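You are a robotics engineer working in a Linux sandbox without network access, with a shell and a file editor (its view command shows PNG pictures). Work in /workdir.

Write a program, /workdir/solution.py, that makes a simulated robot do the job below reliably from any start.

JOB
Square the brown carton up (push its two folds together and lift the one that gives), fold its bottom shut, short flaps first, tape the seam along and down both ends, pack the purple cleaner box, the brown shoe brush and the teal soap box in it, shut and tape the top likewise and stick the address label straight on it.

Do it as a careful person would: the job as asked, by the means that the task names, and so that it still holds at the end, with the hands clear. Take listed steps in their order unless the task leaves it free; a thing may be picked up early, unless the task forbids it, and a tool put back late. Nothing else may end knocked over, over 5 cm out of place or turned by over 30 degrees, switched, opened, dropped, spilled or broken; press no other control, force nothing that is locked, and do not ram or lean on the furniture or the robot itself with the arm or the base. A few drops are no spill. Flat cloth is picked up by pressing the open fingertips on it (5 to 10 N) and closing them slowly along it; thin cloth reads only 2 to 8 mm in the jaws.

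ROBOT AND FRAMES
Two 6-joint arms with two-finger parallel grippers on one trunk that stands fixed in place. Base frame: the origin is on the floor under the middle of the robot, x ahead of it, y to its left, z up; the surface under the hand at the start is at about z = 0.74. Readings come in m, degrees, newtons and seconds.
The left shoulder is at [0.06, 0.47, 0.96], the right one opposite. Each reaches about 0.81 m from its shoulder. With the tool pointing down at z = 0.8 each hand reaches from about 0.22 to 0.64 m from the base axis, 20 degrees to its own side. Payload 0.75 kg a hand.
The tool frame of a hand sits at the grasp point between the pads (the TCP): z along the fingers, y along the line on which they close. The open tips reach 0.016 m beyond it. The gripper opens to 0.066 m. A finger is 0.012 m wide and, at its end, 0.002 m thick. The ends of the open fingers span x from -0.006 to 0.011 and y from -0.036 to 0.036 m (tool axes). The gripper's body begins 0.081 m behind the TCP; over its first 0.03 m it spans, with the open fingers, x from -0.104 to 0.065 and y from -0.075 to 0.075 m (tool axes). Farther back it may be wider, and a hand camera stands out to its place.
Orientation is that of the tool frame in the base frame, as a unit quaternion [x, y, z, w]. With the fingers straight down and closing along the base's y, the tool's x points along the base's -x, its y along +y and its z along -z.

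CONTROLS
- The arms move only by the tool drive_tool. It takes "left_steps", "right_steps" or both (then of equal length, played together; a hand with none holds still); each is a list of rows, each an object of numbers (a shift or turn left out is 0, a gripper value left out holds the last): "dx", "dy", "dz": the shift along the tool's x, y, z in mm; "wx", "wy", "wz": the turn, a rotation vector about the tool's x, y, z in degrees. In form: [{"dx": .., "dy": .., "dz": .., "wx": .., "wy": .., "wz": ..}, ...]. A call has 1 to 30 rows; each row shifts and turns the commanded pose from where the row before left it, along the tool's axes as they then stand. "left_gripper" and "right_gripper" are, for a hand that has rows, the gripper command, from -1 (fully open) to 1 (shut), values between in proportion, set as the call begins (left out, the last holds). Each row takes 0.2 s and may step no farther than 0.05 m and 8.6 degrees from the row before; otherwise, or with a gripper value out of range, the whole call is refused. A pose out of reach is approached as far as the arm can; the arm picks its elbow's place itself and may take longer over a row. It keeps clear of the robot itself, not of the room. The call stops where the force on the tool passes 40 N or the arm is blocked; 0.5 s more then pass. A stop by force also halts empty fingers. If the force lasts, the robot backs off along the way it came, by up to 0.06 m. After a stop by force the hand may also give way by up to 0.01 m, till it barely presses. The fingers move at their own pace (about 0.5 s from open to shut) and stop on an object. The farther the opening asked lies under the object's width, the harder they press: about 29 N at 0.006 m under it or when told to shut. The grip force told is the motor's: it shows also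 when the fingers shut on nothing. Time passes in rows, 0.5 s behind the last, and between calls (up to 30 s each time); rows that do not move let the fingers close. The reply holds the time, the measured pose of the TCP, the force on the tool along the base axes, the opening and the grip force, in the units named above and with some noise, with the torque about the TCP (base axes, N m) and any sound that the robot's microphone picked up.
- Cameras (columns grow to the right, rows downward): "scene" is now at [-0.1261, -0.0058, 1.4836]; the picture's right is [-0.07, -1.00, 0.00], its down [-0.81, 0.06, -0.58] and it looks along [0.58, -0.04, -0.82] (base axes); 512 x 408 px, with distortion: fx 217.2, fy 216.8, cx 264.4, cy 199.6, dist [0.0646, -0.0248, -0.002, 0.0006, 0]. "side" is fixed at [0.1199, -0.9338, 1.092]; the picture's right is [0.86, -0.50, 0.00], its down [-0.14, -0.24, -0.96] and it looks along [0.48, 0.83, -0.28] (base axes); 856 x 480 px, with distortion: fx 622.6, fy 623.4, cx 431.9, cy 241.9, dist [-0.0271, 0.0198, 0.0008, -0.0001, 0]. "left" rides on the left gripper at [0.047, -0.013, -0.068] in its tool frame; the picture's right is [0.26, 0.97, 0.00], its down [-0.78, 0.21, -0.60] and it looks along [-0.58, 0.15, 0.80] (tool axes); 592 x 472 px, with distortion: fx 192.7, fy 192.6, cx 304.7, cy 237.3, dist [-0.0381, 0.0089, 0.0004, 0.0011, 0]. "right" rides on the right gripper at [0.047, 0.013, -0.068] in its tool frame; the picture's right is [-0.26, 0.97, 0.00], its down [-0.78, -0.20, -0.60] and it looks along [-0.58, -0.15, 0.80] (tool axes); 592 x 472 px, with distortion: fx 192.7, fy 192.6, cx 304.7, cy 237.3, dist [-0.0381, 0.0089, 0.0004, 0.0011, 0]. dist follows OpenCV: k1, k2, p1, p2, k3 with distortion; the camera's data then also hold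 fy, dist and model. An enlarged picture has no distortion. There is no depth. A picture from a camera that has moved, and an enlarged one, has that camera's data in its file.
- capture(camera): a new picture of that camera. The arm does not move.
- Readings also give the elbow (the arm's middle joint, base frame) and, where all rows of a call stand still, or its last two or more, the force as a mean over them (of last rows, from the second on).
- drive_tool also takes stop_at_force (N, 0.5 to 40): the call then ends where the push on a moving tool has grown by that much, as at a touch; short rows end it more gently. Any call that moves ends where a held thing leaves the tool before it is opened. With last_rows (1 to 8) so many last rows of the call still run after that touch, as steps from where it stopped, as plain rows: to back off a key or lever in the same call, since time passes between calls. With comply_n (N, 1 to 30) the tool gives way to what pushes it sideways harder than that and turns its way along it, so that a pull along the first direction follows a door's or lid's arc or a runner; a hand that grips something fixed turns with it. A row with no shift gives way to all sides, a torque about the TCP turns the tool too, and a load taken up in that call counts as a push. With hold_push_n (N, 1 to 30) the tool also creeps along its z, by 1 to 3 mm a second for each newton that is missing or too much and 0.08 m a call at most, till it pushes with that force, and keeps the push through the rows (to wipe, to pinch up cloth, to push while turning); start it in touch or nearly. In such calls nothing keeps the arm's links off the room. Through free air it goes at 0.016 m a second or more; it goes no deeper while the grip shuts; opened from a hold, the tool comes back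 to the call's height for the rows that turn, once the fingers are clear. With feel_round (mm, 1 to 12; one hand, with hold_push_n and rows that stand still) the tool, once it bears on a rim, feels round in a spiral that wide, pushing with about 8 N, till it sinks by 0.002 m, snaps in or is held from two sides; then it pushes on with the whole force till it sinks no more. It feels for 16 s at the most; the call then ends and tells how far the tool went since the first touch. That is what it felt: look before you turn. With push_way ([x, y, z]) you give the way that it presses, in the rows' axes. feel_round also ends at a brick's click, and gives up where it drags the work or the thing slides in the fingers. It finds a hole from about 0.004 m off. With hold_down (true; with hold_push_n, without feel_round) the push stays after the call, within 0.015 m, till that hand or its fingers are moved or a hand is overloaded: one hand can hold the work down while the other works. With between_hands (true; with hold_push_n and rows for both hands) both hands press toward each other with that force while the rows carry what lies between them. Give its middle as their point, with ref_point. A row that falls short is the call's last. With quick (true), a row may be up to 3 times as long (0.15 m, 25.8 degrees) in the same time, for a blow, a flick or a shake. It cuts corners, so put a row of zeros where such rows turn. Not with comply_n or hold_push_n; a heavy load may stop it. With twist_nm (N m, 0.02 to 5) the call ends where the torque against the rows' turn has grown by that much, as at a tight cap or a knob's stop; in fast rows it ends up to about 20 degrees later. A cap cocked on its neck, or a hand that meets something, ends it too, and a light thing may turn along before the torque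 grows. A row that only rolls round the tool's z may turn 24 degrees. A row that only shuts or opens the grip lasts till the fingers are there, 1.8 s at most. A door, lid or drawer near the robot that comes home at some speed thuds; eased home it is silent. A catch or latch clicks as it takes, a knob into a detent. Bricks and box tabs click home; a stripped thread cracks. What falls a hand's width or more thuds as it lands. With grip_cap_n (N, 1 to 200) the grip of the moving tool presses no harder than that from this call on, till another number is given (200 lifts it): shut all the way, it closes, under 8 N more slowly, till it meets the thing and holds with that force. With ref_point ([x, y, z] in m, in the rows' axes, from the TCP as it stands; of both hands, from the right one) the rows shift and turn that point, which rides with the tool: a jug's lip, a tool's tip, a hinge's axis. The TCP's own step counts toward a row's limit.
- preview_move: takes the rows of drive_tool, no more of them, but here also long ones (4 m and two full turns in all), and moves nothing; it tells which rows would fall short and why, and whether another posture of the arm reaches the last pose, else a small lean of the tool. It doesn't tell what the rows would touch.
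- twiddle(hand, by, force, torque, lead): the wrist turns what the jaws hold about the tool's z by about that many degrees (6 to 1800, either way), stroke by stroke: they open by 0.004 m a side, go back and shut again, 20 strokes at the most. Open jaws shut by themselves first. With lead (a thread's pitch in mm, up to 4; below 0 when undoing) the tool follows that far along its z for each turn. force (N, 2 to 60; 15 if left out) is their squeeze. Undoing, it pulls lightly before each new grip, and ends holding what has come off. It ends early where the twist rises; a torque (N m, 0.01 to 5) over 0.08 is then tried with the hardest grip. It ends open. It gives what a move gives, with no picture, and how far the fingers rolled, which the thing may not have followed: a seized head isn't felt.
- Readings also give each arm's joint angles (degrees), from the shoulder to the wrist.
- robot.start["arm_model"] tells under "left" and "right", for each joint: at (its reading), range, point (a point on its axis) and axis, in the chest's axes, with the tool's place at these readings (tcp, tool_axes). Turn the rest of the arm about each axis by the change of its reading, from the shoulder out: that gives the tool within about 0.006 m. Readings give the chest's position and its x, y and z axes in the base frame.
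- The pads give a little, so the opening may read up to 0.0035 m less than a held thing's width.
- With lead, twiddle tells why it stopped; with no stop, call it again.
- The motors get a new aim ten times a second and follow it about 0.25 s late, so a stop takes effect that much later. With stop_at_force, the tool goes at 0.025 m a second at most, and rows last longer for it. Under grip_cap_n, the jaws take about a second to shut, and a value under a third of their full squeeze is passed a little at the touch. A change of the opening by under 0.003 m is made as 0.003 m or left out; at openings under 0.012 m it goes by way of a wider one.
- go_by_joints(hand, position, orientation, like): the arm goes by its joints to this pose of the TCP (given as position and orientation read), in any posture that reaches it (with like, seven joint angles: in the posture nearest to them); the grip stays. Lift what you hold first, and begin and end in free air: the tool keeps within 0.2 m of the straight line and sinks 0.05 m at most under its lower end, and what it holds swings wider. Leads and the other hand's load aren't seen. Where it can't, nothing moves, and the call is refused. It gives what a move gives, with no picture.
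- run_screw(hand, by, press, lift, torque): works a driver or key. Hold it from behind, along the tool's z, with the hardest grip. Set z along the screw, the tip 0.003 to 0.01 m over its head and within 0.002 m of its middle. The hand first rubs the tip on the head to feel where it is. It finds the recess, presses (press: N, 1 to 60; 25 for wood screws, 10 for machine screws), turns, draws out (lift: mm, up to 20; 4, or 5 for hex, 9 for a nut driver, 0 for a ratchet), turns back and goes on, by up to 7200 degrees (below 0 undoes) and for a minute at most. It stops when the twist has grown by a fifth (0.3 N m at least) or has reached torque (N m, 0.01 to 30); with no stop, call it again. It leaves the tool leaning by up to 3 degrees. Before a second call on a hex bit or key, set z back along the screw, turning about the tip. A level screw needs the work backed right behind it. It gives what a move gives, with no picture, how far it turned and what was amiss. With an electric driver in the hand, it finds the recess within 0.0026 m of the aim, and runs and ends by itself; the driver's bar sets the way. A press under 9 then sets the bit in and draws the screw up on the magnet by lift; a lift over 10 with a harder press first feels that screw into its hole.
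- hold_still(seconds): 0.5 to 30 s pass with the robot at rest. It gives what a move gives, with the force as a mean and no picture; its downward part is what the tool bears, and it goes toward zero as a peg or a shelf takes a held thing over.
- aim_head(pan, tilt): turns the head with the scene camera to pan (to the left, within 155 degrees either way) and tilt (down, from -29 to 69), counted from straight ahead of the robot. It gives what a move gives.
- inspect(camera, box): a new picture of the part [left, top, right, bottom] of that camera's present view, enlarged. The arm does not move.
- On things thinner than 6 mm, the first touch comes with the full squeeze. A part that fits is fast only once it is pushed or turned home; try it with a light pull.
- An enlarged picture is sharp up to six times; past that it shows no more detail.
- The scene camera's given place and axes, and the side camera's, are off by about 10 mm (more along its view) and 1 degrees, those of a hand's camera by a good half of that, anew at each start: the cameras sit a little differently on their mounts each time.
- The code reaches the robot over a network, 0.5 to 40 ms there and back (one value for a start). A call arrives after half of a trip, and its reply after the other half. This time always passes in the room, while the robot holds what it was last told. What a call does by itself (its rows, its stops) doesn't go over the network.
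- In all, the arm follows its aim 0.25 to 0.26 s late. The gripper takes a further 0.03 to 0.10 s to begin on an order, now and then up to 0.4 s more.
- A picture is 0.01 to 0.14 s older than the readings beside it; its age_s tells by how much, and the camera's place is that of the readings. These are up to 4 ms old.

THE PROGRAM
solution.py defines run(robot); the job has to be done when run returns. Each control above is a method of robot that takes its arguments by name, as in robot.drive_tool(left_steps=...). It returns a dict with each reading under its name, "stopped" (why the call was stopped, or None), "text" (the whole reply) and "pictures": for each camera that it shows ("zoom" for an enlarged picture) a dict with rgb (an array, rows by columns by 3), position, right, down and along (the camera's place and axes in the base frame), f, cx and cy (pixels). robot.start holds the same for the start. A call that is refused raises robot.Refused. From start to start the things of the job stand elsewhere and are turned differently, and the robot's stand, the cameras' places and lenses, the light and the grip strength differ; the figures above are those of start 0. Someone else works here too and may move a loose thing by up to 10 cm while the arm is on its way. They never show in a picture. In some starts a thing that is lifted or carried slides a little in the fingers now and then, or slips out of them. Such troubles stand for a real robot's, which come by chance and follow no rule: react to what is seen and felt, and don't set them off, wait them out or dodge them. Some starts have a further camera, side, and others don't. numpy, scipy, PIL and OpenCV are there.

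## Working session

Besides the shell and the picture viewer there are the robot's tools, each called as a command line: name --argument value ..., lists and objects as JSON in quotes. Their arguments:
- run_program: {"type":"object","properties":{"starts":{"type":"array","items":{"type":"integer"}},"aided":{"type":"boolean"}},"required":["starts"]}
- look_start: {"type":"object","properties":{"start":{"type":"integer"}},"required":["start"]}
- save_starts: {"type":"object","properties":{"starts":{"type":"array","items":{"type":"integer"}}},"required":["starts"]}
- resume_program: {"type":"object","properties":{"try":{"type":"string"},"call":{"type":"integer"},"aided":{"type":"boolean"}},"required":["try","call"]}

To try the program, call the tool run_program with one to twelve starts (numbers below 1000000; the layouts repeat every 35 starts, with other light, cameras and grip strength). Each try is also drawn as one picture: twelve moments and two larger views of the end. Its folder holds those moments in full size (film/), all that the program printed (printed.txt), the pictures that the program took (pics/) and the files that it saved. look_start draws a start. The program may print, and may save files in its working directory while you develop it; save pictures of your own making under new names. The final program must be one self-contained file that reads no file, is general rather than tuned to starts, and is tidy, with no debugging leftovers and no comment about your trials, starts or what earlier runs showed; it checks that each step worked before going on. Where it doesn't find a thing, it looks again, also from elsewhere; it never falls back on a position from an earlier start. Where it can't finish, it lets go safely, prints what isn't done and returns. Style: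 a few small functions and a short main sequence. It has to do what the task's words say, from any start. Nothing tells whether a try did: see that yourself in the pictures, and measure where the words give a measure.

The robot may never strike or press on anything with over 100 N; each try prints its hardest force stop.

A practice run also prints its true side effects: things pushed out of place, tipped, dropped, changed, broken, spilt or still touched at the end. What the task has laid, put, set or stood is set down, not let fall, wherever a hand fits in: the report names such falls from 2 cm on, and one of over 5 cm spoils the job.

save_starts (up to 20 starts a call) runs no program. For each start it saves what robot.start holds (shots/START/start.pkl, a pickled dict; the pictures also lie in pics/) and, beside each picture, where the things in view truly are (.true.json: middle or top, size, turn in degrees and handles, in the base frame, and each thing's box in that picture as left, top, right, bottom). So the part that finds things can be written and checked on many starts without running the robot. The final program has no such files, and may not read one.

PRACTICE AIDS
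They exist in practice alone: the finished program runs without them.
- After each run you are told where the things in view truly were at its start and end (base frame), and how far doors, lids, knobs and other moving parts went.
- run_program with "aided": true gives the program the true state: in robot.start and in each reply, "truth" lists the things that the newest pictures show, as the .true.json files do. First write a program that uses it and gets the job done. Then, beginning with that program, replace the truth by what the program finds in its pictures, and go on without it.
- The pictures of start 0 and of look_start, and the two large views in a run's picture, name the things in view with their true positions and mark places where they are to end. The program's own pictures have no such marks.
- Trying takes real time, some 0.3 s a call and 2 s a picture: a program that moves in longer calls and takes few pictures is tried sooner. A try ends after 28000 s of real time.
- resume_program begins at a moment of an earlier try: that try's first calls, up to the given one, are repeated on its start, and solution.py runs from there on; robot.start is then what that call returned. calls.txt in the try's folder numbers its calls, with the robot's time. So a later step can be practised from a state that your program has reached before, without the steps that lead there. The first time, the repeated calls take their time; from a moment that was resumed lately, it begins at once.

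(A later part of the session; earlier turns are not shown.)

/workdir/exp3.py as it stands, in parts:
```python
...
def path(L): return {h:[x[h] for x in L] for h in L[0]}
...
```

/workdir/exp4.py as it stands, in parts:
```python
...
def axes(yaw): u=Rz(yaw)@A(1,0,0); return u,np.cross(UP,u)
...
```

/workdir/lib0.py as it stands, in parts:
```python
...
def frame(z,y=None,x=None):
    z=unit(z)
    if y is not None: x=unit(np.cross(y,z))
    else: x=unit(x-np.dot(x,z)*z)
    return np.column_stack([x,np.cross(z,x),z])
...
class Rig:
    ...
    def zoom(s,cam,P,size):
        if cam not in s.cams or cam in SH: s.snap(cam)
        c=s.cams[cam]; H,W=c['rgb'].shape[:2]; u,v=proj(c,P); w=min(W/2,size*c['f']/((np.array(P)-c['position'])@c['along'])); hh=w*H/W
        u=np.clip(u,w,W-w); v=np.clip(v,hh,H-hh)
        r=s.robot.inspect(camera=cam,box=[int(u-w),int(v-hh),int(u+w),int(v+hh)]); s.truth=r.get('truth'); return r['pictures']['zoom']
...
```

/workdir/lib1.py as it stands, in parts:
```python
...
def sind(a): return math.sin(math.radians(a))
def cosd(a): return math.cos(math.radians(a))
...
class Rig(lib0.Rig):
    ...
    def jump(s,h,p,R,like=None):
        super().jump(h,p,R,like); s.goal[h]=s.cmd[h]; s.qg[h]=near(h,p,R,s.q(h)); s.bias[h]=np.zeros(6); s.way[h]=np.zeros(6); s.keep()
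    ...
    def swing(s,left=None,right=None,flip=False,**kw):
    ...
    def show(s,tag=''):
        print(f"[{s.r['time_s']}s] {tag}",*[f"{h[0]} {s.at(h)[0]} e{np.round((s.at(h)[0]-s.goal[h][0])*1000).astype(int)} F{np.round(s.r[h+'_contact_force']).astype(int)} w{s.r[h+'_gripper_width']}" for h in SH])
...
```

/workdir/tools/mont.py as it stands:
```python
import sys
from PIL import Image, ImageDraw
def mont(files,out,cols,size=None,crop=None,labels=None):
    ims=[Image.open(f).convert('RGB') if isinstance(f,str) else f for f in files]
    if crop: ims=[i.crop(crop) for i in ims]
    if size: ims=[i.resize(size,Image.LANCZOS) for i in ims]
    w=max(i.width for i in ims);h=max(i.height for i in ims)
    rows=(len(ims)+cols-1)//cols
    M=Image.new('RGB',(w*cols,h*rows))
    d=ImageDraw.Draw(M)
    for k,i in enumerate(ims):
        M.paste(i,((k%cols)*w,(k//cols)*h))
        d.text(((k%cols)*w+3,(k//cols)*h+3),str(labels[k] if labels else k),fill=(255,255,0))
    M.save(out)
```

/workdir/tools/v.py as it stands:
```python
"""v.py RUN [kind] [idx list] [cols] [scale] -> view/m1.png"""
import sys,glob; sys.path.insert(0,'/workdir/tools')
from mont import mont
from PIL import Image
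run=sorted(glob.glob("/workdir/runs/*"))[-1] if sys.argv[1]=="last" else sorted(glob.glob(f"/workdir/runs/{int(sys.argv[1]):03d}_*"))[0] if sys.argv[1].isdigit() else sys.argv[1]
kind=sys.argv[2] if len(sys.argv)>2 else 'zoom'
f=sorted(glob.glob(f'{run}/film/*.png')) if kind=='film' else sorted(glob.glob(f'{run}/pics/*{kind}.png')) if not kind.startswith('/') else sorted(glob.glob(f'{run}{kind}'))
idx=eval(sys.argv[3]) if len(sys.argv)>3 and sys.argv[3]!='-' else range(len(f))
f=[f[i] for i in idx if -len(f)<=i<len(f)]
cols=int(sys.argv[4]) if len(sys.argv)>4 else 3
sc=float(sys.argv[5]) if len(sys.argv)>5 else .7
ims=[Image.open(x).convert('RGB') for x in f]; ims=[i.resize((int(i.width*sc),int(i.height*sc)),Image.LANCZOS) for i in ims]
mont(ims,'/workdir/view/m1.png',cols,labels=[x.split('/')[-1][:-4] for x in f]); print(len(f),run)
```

View /workdir/view/m1.png

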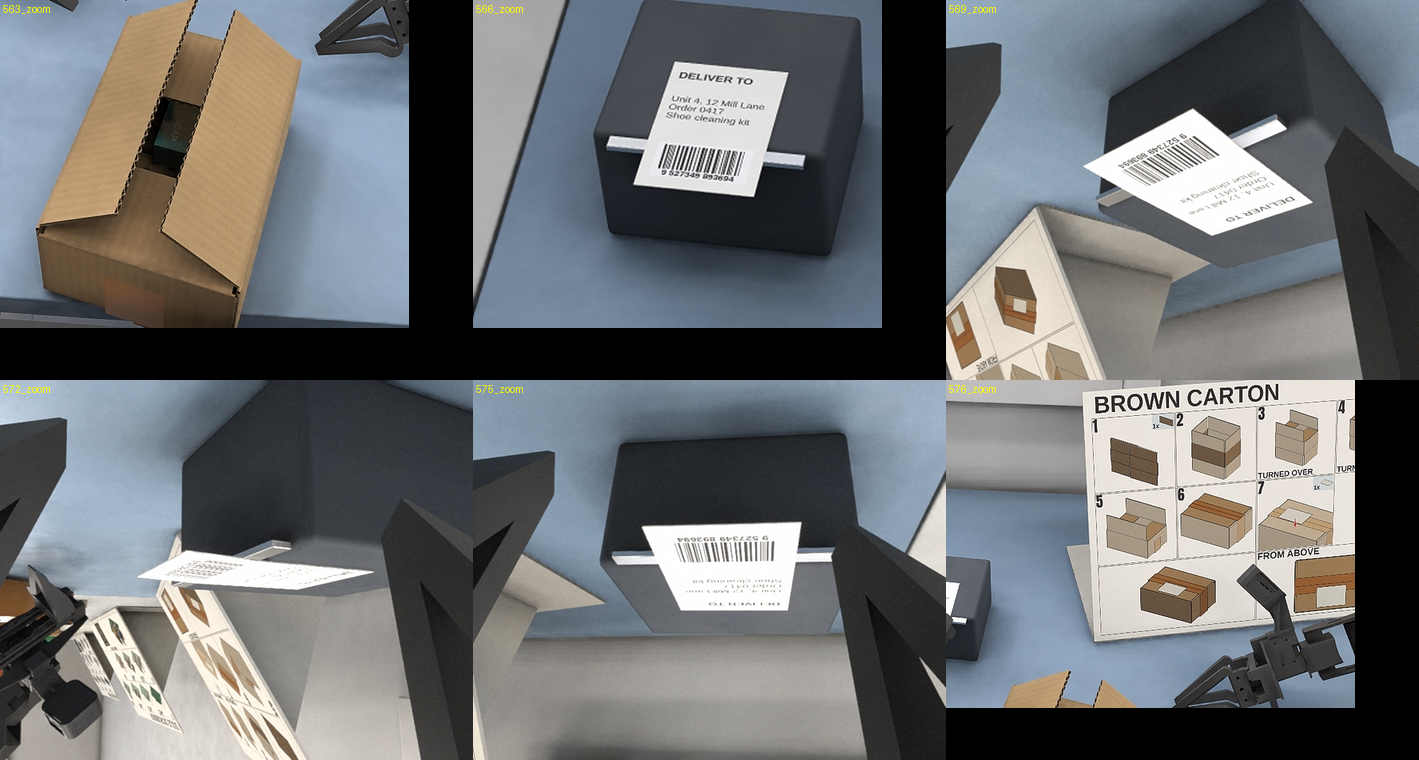

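View /workdir/runs/064_start5/film.png

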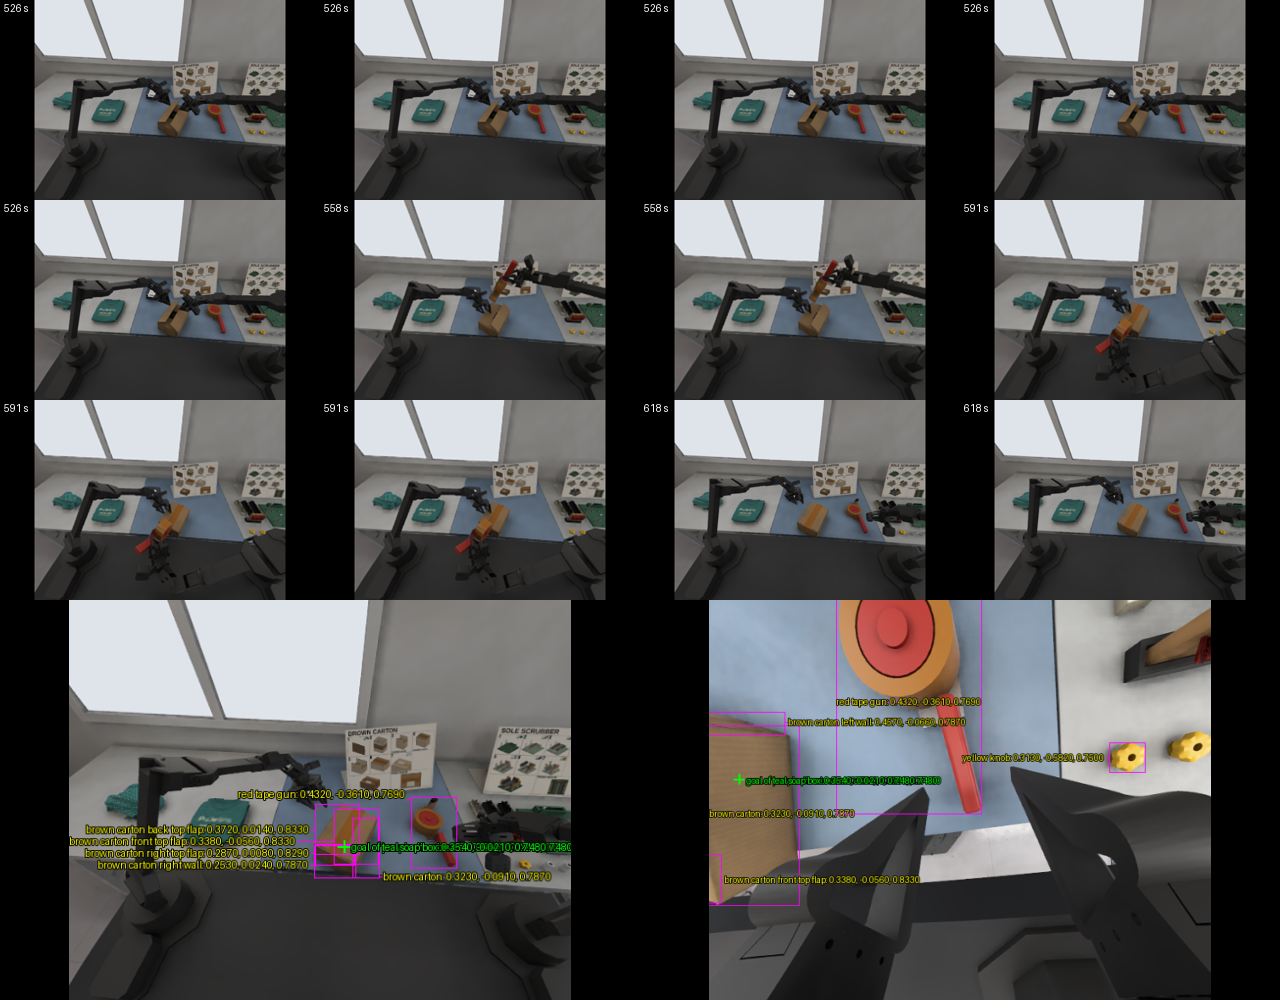

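```bash
cd /workdir; cat > exp9.py <<'EOF'
from exp8 import *
def lab(g,tag,P=None):
    g.show(tag); g.zoom('scene',g.at('left')[0] if P is None else P,.12); print('     ',[t for t in g.truth if t['name']=='address label'])
def pinchR(az,a,s=1):
    d=axes(az)[0]; return frame(d*cosd(a)-UP*sind(a),y=s*UP)
if __name__=='__main__':
    for az in(-4,-45):
      for s in(1,-1):
        print(az,s,[ik('left',*tip(A(.565,.177,.815),pinchR(az,20,s)),f) for f in(0,1)],[ik('left',*tip(A(.32,-.03,.84),pinchR(az-18,30,s)),f) for f in(0,1)])
EOF
python exp9.py
```

```text
-4 1 [array([  42.668,   42.641,  104.197, -126.035,   46.556,   61.918]), array([  42.668,   42.641,  104.197,   53.965,  -46.556, -118.082])] [array([ 78.616,  37.178,  98.531, -89.362,  46.318,  36.267]), array([  78.616,   37.178,   98.531,   90.638,  -46.318, -143.733])]
-4 -1 [array([  42.668,   42.641,  104.197, -126.035,   46.556, -118.082]), array([ 42.668,  42.641, 104.197,  53.965, -46.556,  61.918])] [array([  78.616,   37.178,   98.531,  -89.362,   46.318, -143.733]), array([ 78.616,  37.178,  98.531,  90.638, -46.318,  36.267])]
-45 1 [array([ 22.466,  40.643, 109.299, 148.16 ,  43.049, 106.332]), array([ 22.466,  40.643, 109.299, -31.84 , -43.049, -73.668])] [array([ 62.29 ,  29.657, 114.433, 178.493,  24.096,  91.02 ]), array([ 62.29 ,  29.657, 114.433,  -1.507, -24.096, -88.98 ])]
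-45 -1 [array([ 22.466,  40.643, 109.299, 148.16 ,  43.049, -73.668]), array([ 22.466,  40.643, 109.299, -31.84 , -43.049, 106.332])] [array([ 62.29 ,  29.657, 114.433, 178.493,  24.096, -88.98 ]), array([ 62.29 ,  29.657, 114.433,  -1.507, -24.096,  91.02 ])]
```

```bash
cd /workdir; cat > solution.py <<'EOF'
import sys
sys.path.insert(0,'/workdir')
from exp9 import *
@guard
def run(robot):
    g=Rig(robot); L=A(.595,.175,.815); l,m=axes(-4); P=L-l*.034+m*.012; R=pinchR(-4-35,25)
    g.jump('left',A(.36,.12,.97),DOWN); g.jump('right',A(.40,-.3,1.0),DOWN)
    g.swing(left=tip(P-R[:,2]*.06+UP*.03,R),right=eye('right',L-l*.04,A(.50,.02,.87)),lg_=gap(.03)); g.go(left=tip(P-axes(-39)[0]*.035,R),settle=2); lab(g,'pre',P); g.zoom('right',P,.08); g.zoom('left',P,.08)
    g.go(left=tip(P,R),mm=8,settle=1); g.zoom('right',P,.08)
    g.go(lg_=1,wait=4); lab(g,'pinched',P); g.zoom('right',P,.08)
    g.go(left=tip(P-l*.03+UP*.01,R),mm=8); lab(g,'3cm',P); g.zoom('right',P,.1)
    g.go(left=tip(P-l*.08+UP*.03,R),mm=10); lab(g,'8cm',P); g.zoom('right',P-l*.04,.12); g.zoom('left',P-l*.05,.1)
EOF
```

```text
(no output)
```

run_program --starts '[5]' --aided true

```text
start 5: the program ran to its end; ended at 22 s after 29 calls; force stops 0; side effects: pk label is still touched; picture: runs/066_start5/film.png
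truly, at the start (base frame, m): brown carton middle [0.474, -0.001, 0.742], turned -88.0 degrees; purple cleaner box middle [0.288, 0.168, 0.761], turned -93.0 degrees; brown carton inside top [0.434, -0.002, 0.818], turned -88.0 degrees; brown shoe brush middle [0.436, 0.203, 0.756], turned -80.0 degrees; teal soap box middle [0.297, 0.042, 0.754], turned -168.0 degrees; address label middle [0.595, 0.175, 0.815], turned -94.0 degrees; brown carton front bottom flap middle [0.39, -0.003, 0.742], turned to 0.0 degrees (shut 90.0, open 0.0); brown carton back bottom flap middle [0.394, -0.153, 0.751], turned to 0.0 degrees (shut 90.0, open 0.0); brown carton left bottom flap middle [0.393, 0.032, 0.748], turned to 0.0 degrees (shut 90.0, open 0.0); brown carton left wall middle [0.473, 0.034, 0.748], turned to 2.0 degrees (shut 90.0, open 0.0); brown carton back wall middle [0.478, -0.151, 0.751], turned to 178.0 degrees (shut 90.0, open 0.0); label feeder middle [0.633, 0.172, 0.777], turned -94.0 degrees; brown carton left top flap middle [0.553, 0.036, 0.748], turned to 0.0 degrees (shut 90.0, open 0.0); brown carton front top flap middle [0.557, 0.001, 0.742], turned to 0.0 degrees (shut 90.0, open 0.0); brown carton back top flap middle [0.561, -0.149, 0.751], turned to 0.0 degrees (shut 90.0, open 0.0); folded teal t-shirt middle [0.428, 0.513, 0.771], turned -89.0 degrees
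truly, at the end (base frame, m): brown carton middle [0.474, -0.001, 0.742], turned -88.0 degrees; purple cleaner box middle [0.288, 0.168, 0.761], turned -93.0 degrees; brown carton inside top [0.434, -0.002, 0.818], turned -88.0 degrees; brown shoe brush middle [0.436, 0.203, 0.756], turned -80.0 degrees; teal soap box middle [0.297, 0.042, 0.754], turned -168.0 degrees; address label middle [0.506, 0.185, 0.816], turned -102.0 degrees; brown carton left top flap middle [0.553, 0.036, 0.748], turned to 0.0 degrees (shut 90.0, open 0.0); brown carton left wall middle [0.473, 0.034, 0.748], turned to 2.0 degrees (shut 90.0, open 0.0); brown carton front top flap middle [0.557, 0.001, 0.742], turned to 0.0 degrees (shut 90.0, open 0.0); label feeder middle [0.633, 0.172, 0.777], turned -94.0 degrees; brown carton left bottom flap middle [0.393, 0.032, 0.748], turned to 0.0 degrees (shut 90.0, open 0.0); brown carton front bottom flap middle [0.39, -0.003, 0.742], turned to 0.0 degrees (shut 90.0, open 0.0); brown carton back top flap middle [0.561, -0.149, 0.751], turned to 0.0 degrees (shut 90.0, open 0.0); brown carton back wall middle [0.478, -0.151, 0.751], turned to 178.0 degrees (shut 90.0, open 0.0); brown carton back bottom flap middle [0.394, -0.153, 0.751], turned to 0.0 degrees (shut 90.0, open 0.0); folded teal t-shirt middle [0.428, 0.513, 0.771], turned -89.0 degrees
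truly, parts that move: brown carton front bottom flap turns from 90 (shut) to 0 (open) degrees: 0 at the start, 0 to 0 on the way, 0 at the end; brown carton back bottom flap turns from 90 (shut) to 0 (open) degrees: 0 at the start, 0 to 0 on the way, 0 at the end; brown carton left bottom flap turns from 90 (shut) to 0 (open) degrees: 0 at the start, 0 to 0 on the way, 0 at the end; brown carton left wall turns from 90 (shut) to 0 (open) degrees: 2 at the start, 2 to 2 on the way, 2 at the end; brown carton back wall turns from 90 (shut) to 0 (open) degrees: 178 at the start, 178 to 178 on the way, 178 at the end; brown carton left top flap turns from 90 (shut) to 0 (open) degrees: 0 at the start, 0 to 0 on the way, 0 at the end; brown carton front top flap turns from 90 (shut) to 0 (open) degrees: 0 at the start, 0 to 0 on the way, 0 at the end; brown carton back top flap turns from 90 (shut) to 0 (open) degrees: 0 at the start, 0 to 0 on the way, 0 at the end
[14.7s] pre l [0.523 0.22  0.823] e[0 0 1] F[10 -4 -8] w0.0301 r [0.527 0.095 0.844] e[-1  0  1] F[ -8 -14   5] w0.0661
      [{'name': 'address label', 'centre': [0.595, 0.175, 0.815], 'size': [0.06, 0.09, 0.0], 'yaw': -94.0, 'tilt': 0, 'foot_top_z': [0.814, 0.816]}]
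[18.5s] pinched l [0.555 0.196 0.829] e[ 4 -3  7] F[-10   8  11] w0.0035 r [0.527 0.096 0.845] e[-1  1  1] F[ -6 -10   5] w0.0661
      [{'name': 'address label', 'centre': [0.596, 0.174, 0.817], 'size': [0.06, 0.09, 0.0], 'yaw': -94.0, 'tilt': 0, 'foot_top_z': [0.815, 0.818]}]
[20.1s] 3cm l [0.522 0.199 0.837] e[ 1 -2  5] F[10 -4 -7] w0.0 r [0.527 0.096 0.845] e[-1  1  1] F[ -5 -10   4] w0.0661
      [{'name': 'address label', 'centre': [0.562, 0.177, 0.82], 'size': [0.06, 0.09, 0.0], 'yaw': -94.0, 'tilt': 7, 'foot_top_z': [0.811, 0.828]}]
[22.0s] 8cm l [0.472 0.203 0.855] e[ 2 -1  3] F[ 9 -4 -8] w0.0 r [0.526 0.096 0.845] e[-1  2  1] F[-4 -8  5] w0.0661
      [{'name': 'address label', 'centre': [0.507, 0.184, 0.817], 'size': [0.06, 0.09, 0.0], 'yaw': -101.0, 'tilt': 34, 'foot_top_z': [0.789, 0.846]}]
```

```bash
cd /workdir; python tools/v.py 66 zoom - 3 0.7; tail -2 runs/066_start5/calls.txt
```

```text
11 /workdir/runs/066_start5
28 22.1 s capture
29 22.2 s inspect
```

View /workdir/view/m1.png

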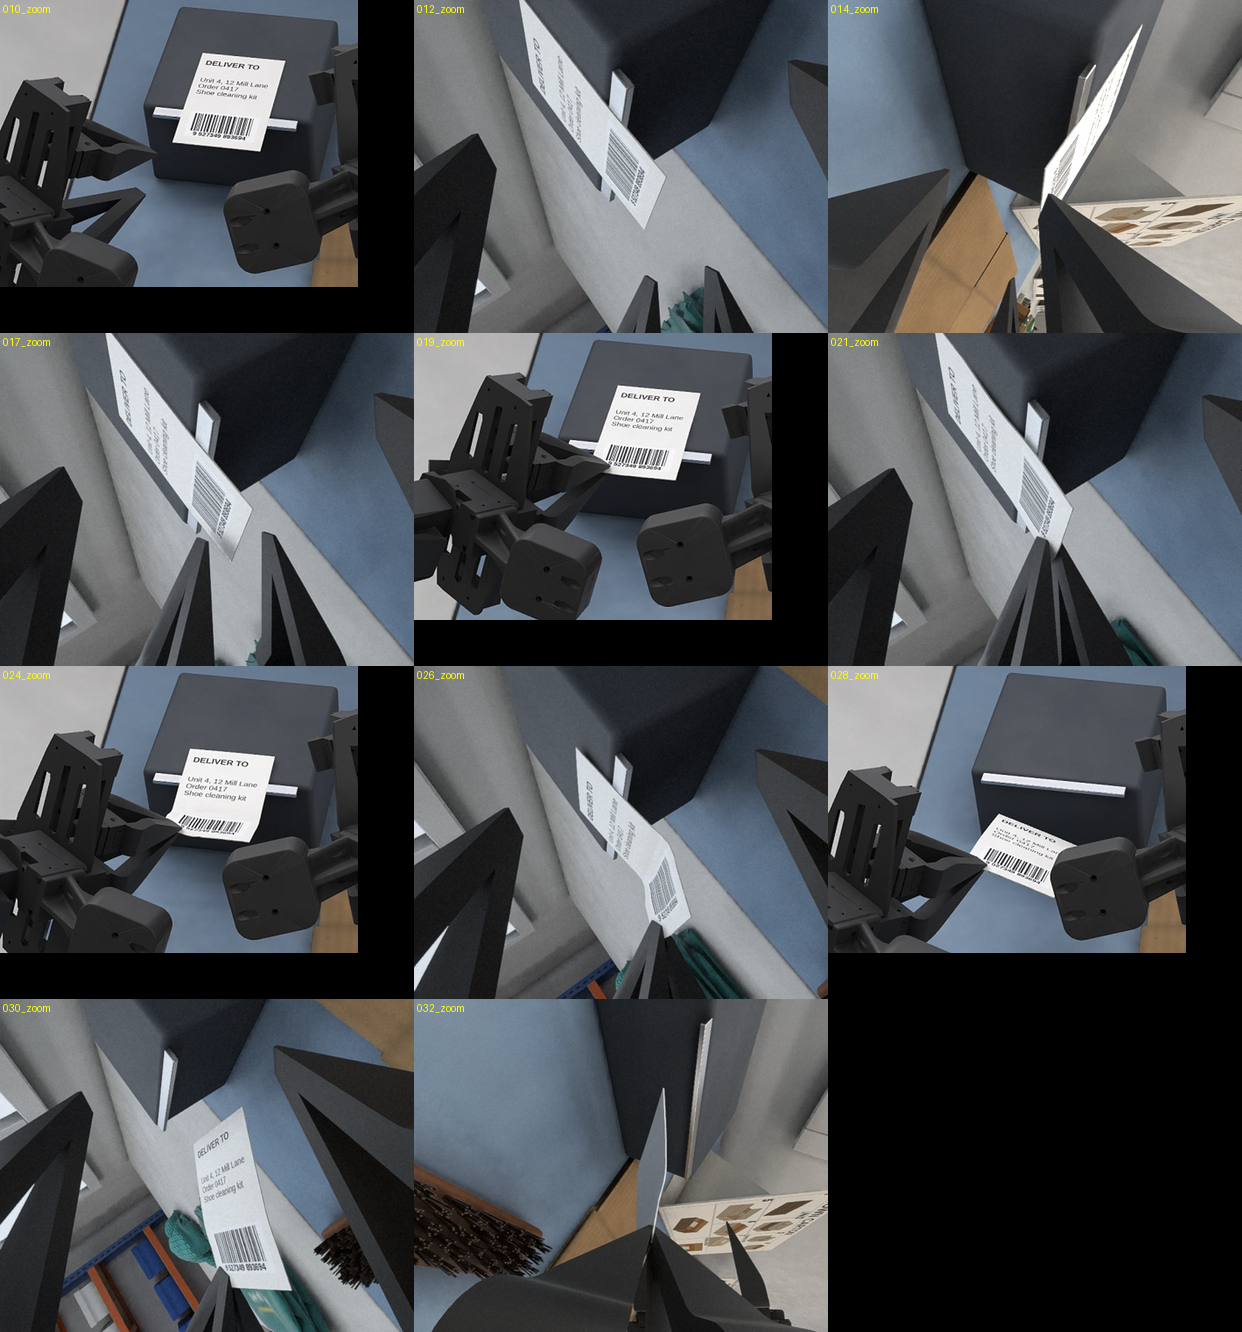

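```bash
cd /workdir; cat > solution.py <<'EOF'
import sys
sys.path.insert(0,'/workdir')
from exp9 import *
@guard
def run(robot):
    g=Rig(robot); L=A(.595,.175,.815); l,m=axes(-4); P=L-l*.031; R=pinchR(-4,22)
    g.jump('left',A(.36,.12,.97),DOWN); g.jump('right',A(.40,-.3,1.0),DOWN)
    g.swing(left=tip(P-R[:,2]*.06+UP*.03,R),lg_=gap(.03)); g.go(left=tip(P-l*.035,R),settle=2); lab(g,'pre',P)
    g.go(left=tip(P,R),mm=8,settle=1)
    g.go(lg_=1,wait=4); lab(g,'pinched',P)
    g.go(left=[tip(P-l*.03+UP*.01,R),tip(P-l*.07+UP*.06,R)],mm=10); lab(g,'off',P)
    T=A(.478,-.10,.753); R=pinchR(-4,45); Q=T-l*(.015+.016*cosd(45))+UP*.016*sind(45)
    g.swing(left=tip(Q+UP*.09+l*.03,R),right=eye('right',T,A(.46,-.27,.84))); g.go(left=tip(Q+UP*.065+l*.025,R),settle=1); lab(g,'above',T); g.zoom('right',T,.1)
    for k in (.04,.02,0):
        g.go(left=tip(Q+UP*k+l*(.06-np.sqrt(.06**2-k**2)),R),mm=6,settle=1); lab(g,k,T); g.zoom('right',T,.1)
    g.go(lg_=gap(.012),wait=3); lab(g,'open',T); g.zoom('right',T,.1)
    g.go(left=tip(Q-R[:,2]*.04,R),mm=8); lab(g,'back',T); g.zoom('right',T,.1)
EOF
```

```text
(no output)
```

run_program --starts '[5]' --aided true

```text
start 5: the program ran to its end; ended at 15 s after 11 calls; force stops 0; side effects: pk label is still touched; picture: runs/067_start5/film.png
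truly, at the start (base frame, m): brown carton middle [0.474, -0.001, 0.742], turned -88.0 degrees; purple cleaner box middle [0.288, 0.168, 0.761], turned -93.0 degrees; brown carton inside top [0.434, -0.002, 0.818], turned -88.0 degrees; brown shoe brush middle [0.436, 0.203, 0.756], turned -80.0 degrees; teal soap box middle [0.297, 0.042, 0.754], turned -168.0 degrees; address label middle [0.595, 0.175, 0.815], turned -94.0 degrees; brown carton front bottom flap middle [0.39, -0.003, 0.742], turned to 0.0 degrees (shut 90.0, open 0.0); brown carton back bottom flap middle [0.394, -0.153, 0.751], turned to 0.0 degrees (shut 90.0, open 0.0); brown carton left bottom flap middle [0.393, 0.032, 0.748], turned to 0.0 degrees (shut 90.0, open 0.0); brown carton left wall middle [0.473, 0.034, 0.748], turned to 2.0 degrees (shut 90.0, open 0.0); brown carton back wall middle [0.478, -0.151, 0.751], turned to 178.0 degrees (shut 90.0, open 0.0); label feeder middle [0.633, 0.172, 0.777], turned -94.0 degrees; brown carton left top flap middle [0.553, 0.036, 0.748], turned to 0.0 degrees (shut 90.0, open 0.0); brown carton front top flap middle [0.557, 0.001, 0.742], turned to 0.0 degrees (shut 90.0, open 0.0); brown carton back top flap middle [0.561, -0.149, 0.751], turned to 0.0 degrees (shut 90.0, open 0.0); folded teal t-shirt middle [0.428, 0.513, 0.771], turned -89.0 degrees
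truly, at the end (base frame, m): brown carton middle [0.474, -0.001, 0.742], turned -88.0 degrees; purple cleaner box middle [0.288, 0.168, 0.761], turned -93.0 degrees; brown carton inside top [0.434, -0.002, 0.818], turned -88.0 degrees; brown shoe brush middle [0.436, 0.203, 0.756], turned -80.0 degrees; teal soap box middle [0.297, 0.042, 0.754], turned -168.0 degrees; address label middle [0.517, 0.179, 0.851], turned -94.0 degrees; label feeder middle [0.633, 0.172, 0.777], turned -94.0 degrees; brown carton left wall middle [0.473, 0.034, 0.748], turned to 2.0 degrees (shut 90.0, open 0.0); brown carton left bottom flap middle [0.393, 0.032, 0.748], turned to 0.0 degrees (shut 90.0, open 0.0); brown carton left top flap middle [0.553, 0.036, 0.748], turned to 0.0 degrees (shut 90.0, open 0.0); red tape gun middle [0.424, -0.369, 0.769], turned -7.0 degrees; brown carton front bottom flap middle [0.39, -0.003, 0.742], turned to 0.0 degrees (shut 90.0, open 0.0); brown carton front top flap middle [0.557, 0.001, 0.742], turned to 0.0 degrees (shut 90.0, open 0.0); brown carton back bottom flap middle [0.394, -0.153, 0.751], turned to 0.0 degrees (shut 90.0, open 0.0); brown carton back wall middle [0.478, -0.151, 0.751], turned to 178.0 degrees (shut 90.0, open 0.0); brown carton back top flap middle [0.561, -0.149, 0.751], turned to 0.0 degrees (shut 90.0, open 0.0)
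truly, parts that move: brown carton front bottom flap turns from 90 (shut) to 0 (open) degrees: 0 at the start, 0 to 0 on the way, 0 at the end; brown carton back bottom flap turns from 90 (shut) to 0 (open) degrees: 0 at the start, 0 to 0 on the way, 0 at the end; brown carton left bottom flap turns from 90 (shut) to 0 (open) degrees: 0 at the start, 0 to 0 on the way, 0 at the end; brown carton left wall turns from 90 (shut) to 0 (open) degrees: 2 at the start, 2 to 2 on the way, 2 at the end; brown carton back wall turns from 90 (shut) to 0 (open) degrees: 178 at the start, 178 to 178 on the way, 178 at the end; brown carton left top flap turns from 90 (shut) to 0 (open) degrees: 0 at the start, 0 to 0 on the way, 0 at the end; brown carton front top flap turns from 90 (shut) to 0 (open) degrees: 0 at the start, 0 to 0 on the way, 0 at the end; brown carton back top flap turns from 90 (shut) to 0 (open) degrees: 0 at the start, 0 to 0 on the way, 0 at the end
[7.5s] pre l [0.514 0.181 0.821] e[0 1 0] F[-7  6  7] w0.0301 r [ 0.4   -0.299  0.987] e[  0   1 -13] F[10  6  1] w0.0661
      [{'name': 'address label', 'centre': [0.595, 0.175, 0.815], 'size': [0.06, 0.09, 0.0], 'yaw': -94.0, 'tilt': 0, 'foot_top_z': [0.814, 0.816]}]
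[11.5s] pinched l [0.551 0.179 0.838] e[ 2  1 17] F[ 0 -1  1] w0.0003 r [ 0.4   -0.299  0.987] e[  0   1 -13] F[ 9  5 -1] w0.0661
      [{'name': 'address label', 'centre': [0.596, 0.175, 0.821], 'size': [0.06, 0.09, 0.0], 'yaw': -94.0, 'tilt': 0, 'foot_top_z': [0.815, 0.826]}]
[14.5s] off l [0.478 0.183 0.885] e[-2  0  4] F[ 8 -8 -7] w0.0003 r [ 0.4   -0.299  0.987] e[  0   1 -13] F[ 8  4 -1] w0.0661
      [{'name': 'address label', 'centre': [0.517, 0.179, 0.851], 'size': [0.06, 0.09, 0.0], 'yaw': -94.0, 'tilt': 31, 'foot_top_z': [0.828, 0.873]}]
HALT swing left None
```

```bash
cd /workdir; python tools/v.py 67 zoom - 4 0.6; tail -2 runs/067_start5/calls.txt
```

```text
3 /workdir/runs/067_start5
10 14.5 s drive_tool
11 14.6 s inspect
```

View /workdir/view/m1.png

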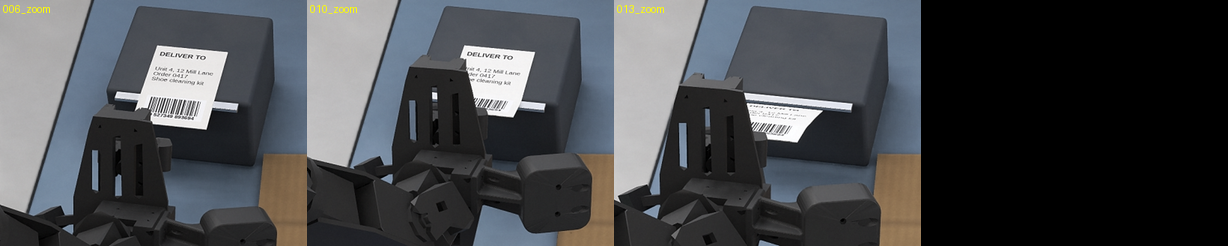

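```bash
cd /workdir; cat > solution.py <<'EOF'
import sys
sys.path.insert(0,'/workdir')
from exp9 import *
@guard
def run(robot):
    g=Rig(robot); l,m=axes(-15)
    T=A(.478,.03,.753); R=pinchR(-15,45); Q=T-l*(.015+.016*cosd(45))+UP*.016*sind(45)
    g.swing(left=tip(Q+UP*.09+l*.03,R),right=eye('right',T,A(.46,-.13,.84))); g.go(left=tip(Q+UP*.065+l*.025,R),settle=1); lab(g,'above',T); g.zoom('right',T,.1)
    for k in (.04,.02,0):
        g.go(left=tip(Q+UP*k+l*(.06-np.sqrt(.06**2-k**2)),R),mm=6,settle=1); lab(g,k,T); g.zoom('right',T,.1)
    g.go(lg_=gap(.012),wait=3); lab(g,'open',T); g.zoom('right',T,.1)
    g.go(left=tip(Q-R[:,2]*.04,R),mm=8); lab(g,'back',T); g.zoom('right',T,.1)
EOF
```

```text
(no output)
```

resume_program --try "067_start5" --call 11 --aided true

```text
start 5: the program ran to its end; ended at 32 s after 29 calls; force stops 0; side effects: none; picture: runs/068_start5/film.png
truly, at the start (base frame, m): brown carton middle [0.474, -0.001, 0.742], turned -88.0 degrees; purple cleaner box middle [0.288, 0.168, 0.761], turned -93.0 degrees; brown carton inside top [0.434, -0.002, 0.818], turned -88.0 degrees; brown shoe brush middle [0.436, 0.203, 0.756], turned -80.0 degrees; teal soap box middle [0.297, 0.042, 0.754], turned -168.0 degrees; address label middle [0.595, 0.175, 0.815], turned -94.0 degrees; brown carton front bottom flap middle [0.39, -0.003, 0.742], turned to 0.0 degrees (shut 90.0, open 0.0); brown carton back bottom flap middle [0.394, -0.153, 0.751], turned to 0.0 degrees (shut 90.0, open 0.0); brown carton left bottom flap middle [0.393, 0.032, 0.748], turned to 0.0 degrees (shut 90.0, open 0.0); brown carton left wall middle [0.473, 0.034, 0.748], turned to 2.0 degrees (shut 90.0, open 0.0); brown carton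 back wall middle [0.478, -0.151, 0.751], turned to 178.0 degrees (shut 90.0, open 0.0); label feeder middle [0.633, 0.172, 0.777], turned -94.0 degrees; brown carton left top flap middle [0.553, 0.036, 0.748], turned to 0.0 degrees (shut 90.0, open 0.0); brown carton front top flap middle [0.557, 0.001, 0.742], turned to 0.0 degrees (shut 90.0, open 0.0); brown carton back top flap middle [0.561, -0.149, 0.751], turned to 0.0 degrees (shut 90.0, open 0.0); folded teal t-shirt middle [0.428, 0.513, 0.771], turned -89.0 degrees
truly, at the end (base frame, m): brown carton middle [0.44, 0.015, 0.742], turned -82.0 degrees; purple cleaner box middle [0.287, 0.168, 0.761], turned -94.0 degrees; brown carton inside top [0.401, 0.009, 0.818], turned -82.0 degrees; brown shoe brush middle [0.436, 0.203, 0.756], turned -80.0 degrees; teal soap box middle [0.278, 0.04, 0.754], turned -172.0 degrees; address label middle [0.438, 0.038, 0.751], turned -100.0 degrees; brown carton left wall middle [0.435, 0.05, 0.748], turned to 2.0 degrees (shut 90.0, open 0.0); brown carton left bottom flap middle [0.356, 0.038, 0.748], turned to 0.0 degrees (shut 90.0, open 0.0); brown carton front bottom flap middle [0.357, 0.003, 0.742], turned to 0.0 degrees (shut 90.0, open 0.0); brown carton back wall middle [0.461, -0.133, 0.751], turned to 178.0 degrees (shut 90.0, open 0.0); brown carton back top flap middle [0.544, -0.122, 0.751], turned to 0.0 degrees (shut 90.0, open 0.0); brown carton front top flap middle [0.523, 0.027, 0.742], turned to 0.0 degrees (shut 90.0, open 0.0); brown carton left top flap middle [0.514, 0.061, 0.748], turned to 0.0 degrees (shut 90.0, open 0.0); brown carton back bottom flap middle [0.378, -0.145, 0.751], turned to 0.0 degrees (shut 90.0, open 0.0); label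 feeder middle [0.633, 0.172, 0.777], turned -94.0 degrees; red tape gun middle [0.424, -0.369, 0.769], turned -7.0 degrees
truly, parts that move: brown carton front bottom flap turns from 90 (shut) to 0 (open) degrees: 0 at the start, 0 to 0 on the way, 0 at the end; brown carton back bottom flap turns from 90 (shut) to 0 (open) degrees: 0 at the start, 0 to 0 on the way, 0 at the end; brown carton left bottom flap turns from 90 (shut) to 0 (open) degrees: 0 at the start, 0 to 0 on the way, 0 at the end; brown carton left wall turns from 90 (shut) to 0 (open) degrees: 2 at the start, 2 to 2 on the way, 2 at the end; brown carton back wall turns from 90 (shut) to 0 (open) degrees: 178 at the start, 178 to 178 on the way, 178 at the end; brown carton left top flap turns from 90 (shut) to 0 (open) degrees: 0 at the start, 0 to 0 on the way, 0 at the end; brown carton front top flap turns from 90 (shut) to 0 (open) degrees: 0 at the start, 0 to 0 on the way, 0 at the end; brown carton back top flap turns from 90 (shut) to 0 (open) degrees: 0 at the start, 0 to 0 on the way, 0 at the end
state from /workdir/runs/067_start5/rig.pkl
[21.6s] above l [0.466 0.034 0.839] e[ 0  0 -2] F[ 0 -1  3] w0.0003 r [ 0.468 -0.059  0.796] e[-2 -2 -4] F[1 1 2] w0.0661
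      [{'name': 'address label', 'centre': [0.493, 0.017, 0.795], 'size': [0.06, 0.09, 0.0], 'yaw': -106.0, 'tilt': 51, 'foot_top_z': [0.761, 0.83]}]
[24.0s] 0.04 l [0.456 0.035 0.815] e[-1 -1  0] F[-6  9  4] w0.0003 r [ 0.467 -0.059  0.795] e[-3 -2 -5] F[-1 -3  4] w0.0661
      [{'name': 'address label', 'centre': [0.488, 0.017, 0.778], 'size': [0.06, 0.09, 0.0], 'yaw': -106.0, 'tilt': 36, 'foot_top_z': [0.75, 0.806]}]
[25.7s] 0.02 l [0.444 0.039 0.795] e[-1  0  0] F[ 2 -3  4] w0.0003 r [ 0.467 -0.059  0.795] e[-3 -2 -6] F[-2 -2  4] w0.0661
      [{'name': 'address label', 'centre': [0.48, 0.02, 0.768], 'size': [0.06, 0.09, 0.0], 'yaw': -106.0, 'tilt': 19, 'foot_top_z': [0.751, 0.785]}]
[27.9s] 0 l [0.444 0.037 0.781] e[ 2 -3  5] F[-8 13 12] w0.0003 r [ 0.467 -0.059  0.794] e[-3 -2 -6] F[-2 -2  4] w0.0661
      [{'name': 'address label', 'centre': [0.48, 0.018, 0.76], 'size': [0.06, 0.09, 0.0], 'yaw': -106.0, 'tilt': 2, 'foot_top_z': [0.749, 0.772]}]
[30.4s] open l [0.444 0.037 0.781] e[ 3 -3  6] F[ 1 -2  0] w0.0123 r [ 0.466 -0.059  0.794] e[-4 -2 -7] F[-1 -2  3] w0.0661
      [{'name': 'address label', 'centre': [0.478, 0.019, 0.759], 'size': [0.06, 0.09, 0.0], 'yaw': -106.0, 'tilt': 2, 'foot_top_z': [0.749, 0.768]}]
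[32.2s] back l [0.414 0.047 0.801] e[-1  0 -2] F[  8 -11  -8] w0.0123 r [ 0.466 -0.059  0.793] e[-4 -3 -7] F[-2 -2  4] w0.0661
      [{'name': 'address label', 'centre': [0.438, 0.038, 0.751], 'size': [0.06, 0.09, 0.0], 'yaw': -100.0, 'tilt': 2, 'foot_top_z': [0.749, 0.753]}]
```

```bash
cd /workdir; python tools/v.py 68 zoom - 4 0.6; tail -2 runs/068_start5/calls.txt
```

```text
13 /workdir/runs/068_start5
39 32.3 s capture
40 32.3 s inspect
```

View /workdir/view/m1.png

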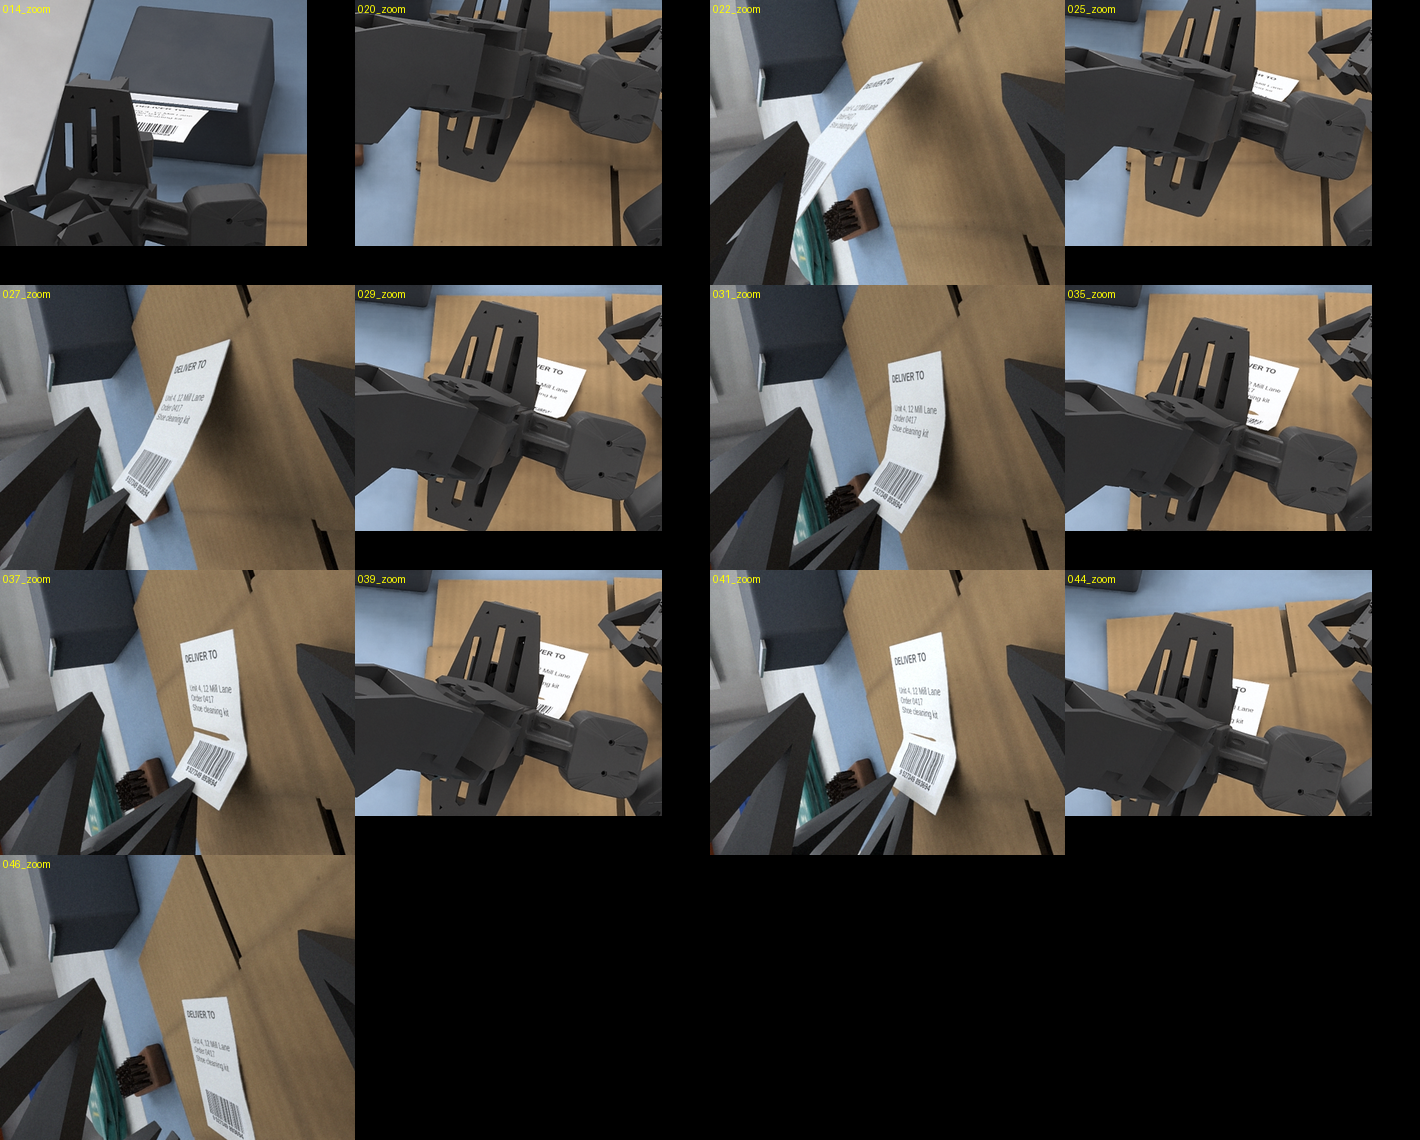

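```bash
cd /workdir
cat tools/layouts.py; cat tools/topv.py; python tools/layouts.py; ls -t view | head -3
```

```text
import json,glob,sys,math,numpy as np,cv2
def things(s):
    T={}
    for f in glob.glob(f'/workdir/shots/{s}/pics/*.true.json'):
        for t in json.load(open(f))['things']: T[t['name']]=t
    return T
def rect(c,yaw,a0,a1,b0,b1):
    a=np.array([math.cos(math.radians(yaw)),math.sin(math.radians(yaw))]); b=np.array([-a[1],a[0]])
    return np.array([c[:2]+a*x+b*y for x,y in((a0,b0),(a1,b0),(a1,b1),(a0,b1))])
if __name__=='__main__':
    S=240; W,H=int(1.1*S),int(.62*S); out=np.full((H*7,W*5,3),255,np.uint8)
    for s in range(35):
        im=np.full((H,W,3),255,np.uint8); T=things(s)
        px=lambda P:np.int32(np.stack([(.35-P[...,1])*S,(.8-P[...,0])*S],-1))
        for y in(-.47,0): cv2.line(im,px(np.array([.18,y])),px(np.array([.8,y])),(225,225,225))
        for x in(.3,.5): cv2.line(im,px(np.array([x,.35])),px(np.array([x,-.75])),(225,225,225))
        col={'purple cleaner box':(160,40,140),'brown shoe brush':(20,50,100),'teal soap box':(150,150,0),'label feeder':(60,60,60),'address label':(220,220,220)}
        for n,t in T.items():
            if 'moves' in t or 'centre' not in t: continue
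            c=np.array(t['centre']); a,b=t['size'][0]/2,t['size'][1]/2
            if n=='brown carton': cv2.fillPoly(im,[px(rect(c,t['yaw'],-.11,.26,-.121,.121))],(120,170,215))
            elif n=='red tape gun':
                for r in((-.1535,-.025,-.029,-.006),(-.02,.087,-.044,.0625),(.08,.1535,-.0625,-.02)): cv2.fillPoly(im,[px(rect(c,t['yaw'],*r))],(40,40,220))
            elif n in col: cv2.fillPoly(im,[px(rect(c,t['yaw'],-a,a,-b,b))],col[n])
            else: cv2.polylines(im,[px(rect(c,t['yaw'],-a,a,-b,b))],True,(0,150,0))
        cv2.putText(im,str(s),(2,14),0,.5,(0,0,0)); cv2.rectangle(im,(0,0),(W-1,H-1),(0,0,0))
        out[s//5*H:s//5*H+H,s%5*W:s%5*W+W]=im
    cv2.imwrite('/workdir/view/m1.png',out)
import sys; sys.path.insert(0,'/workdir')
from lib0 import *
def top(c,z=.74,x0=.15,x1=.8,y0=-.75,y1=.75,S=290):
    X,Y=np.meshgrid(np.arange(x1,x0,-1/S),np.arange(y1,y0,-1/S),indexing='ij')
    uv=proj(c,np.stack([X,Y,X*0+z],-1)).astype(np.float32)
    im=cv2.remap(c['rgb'],uv[...,0],uv[...,1],cv2.INTER_CUBIC)
    return im
if __name__=='__main__':
    L=eval(sys.argv[1]); ims=[]
    for s in L:
        im=top(load(f'/workdir/shots/{s}/pics/000_scene.png'))
        for y in(0,.2,.4): cv2.line(im,(int((.75-y)*290),0),(int((.75-y)*290),im.shape[0]),(255,255,0) if y==0 else (255,0,0),1)
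        cv2.putText(im,str(s),(2,14),0,.5,(255,255,0)); ims.append(im)
    rows=[np.hstack(ims[i:i+3]) for i in range(0,len(ims),3)]
    cv2.imwrite('/workdir/view/m1.png',np.vstack(rows)[:,:,::-1])
m1.png
```

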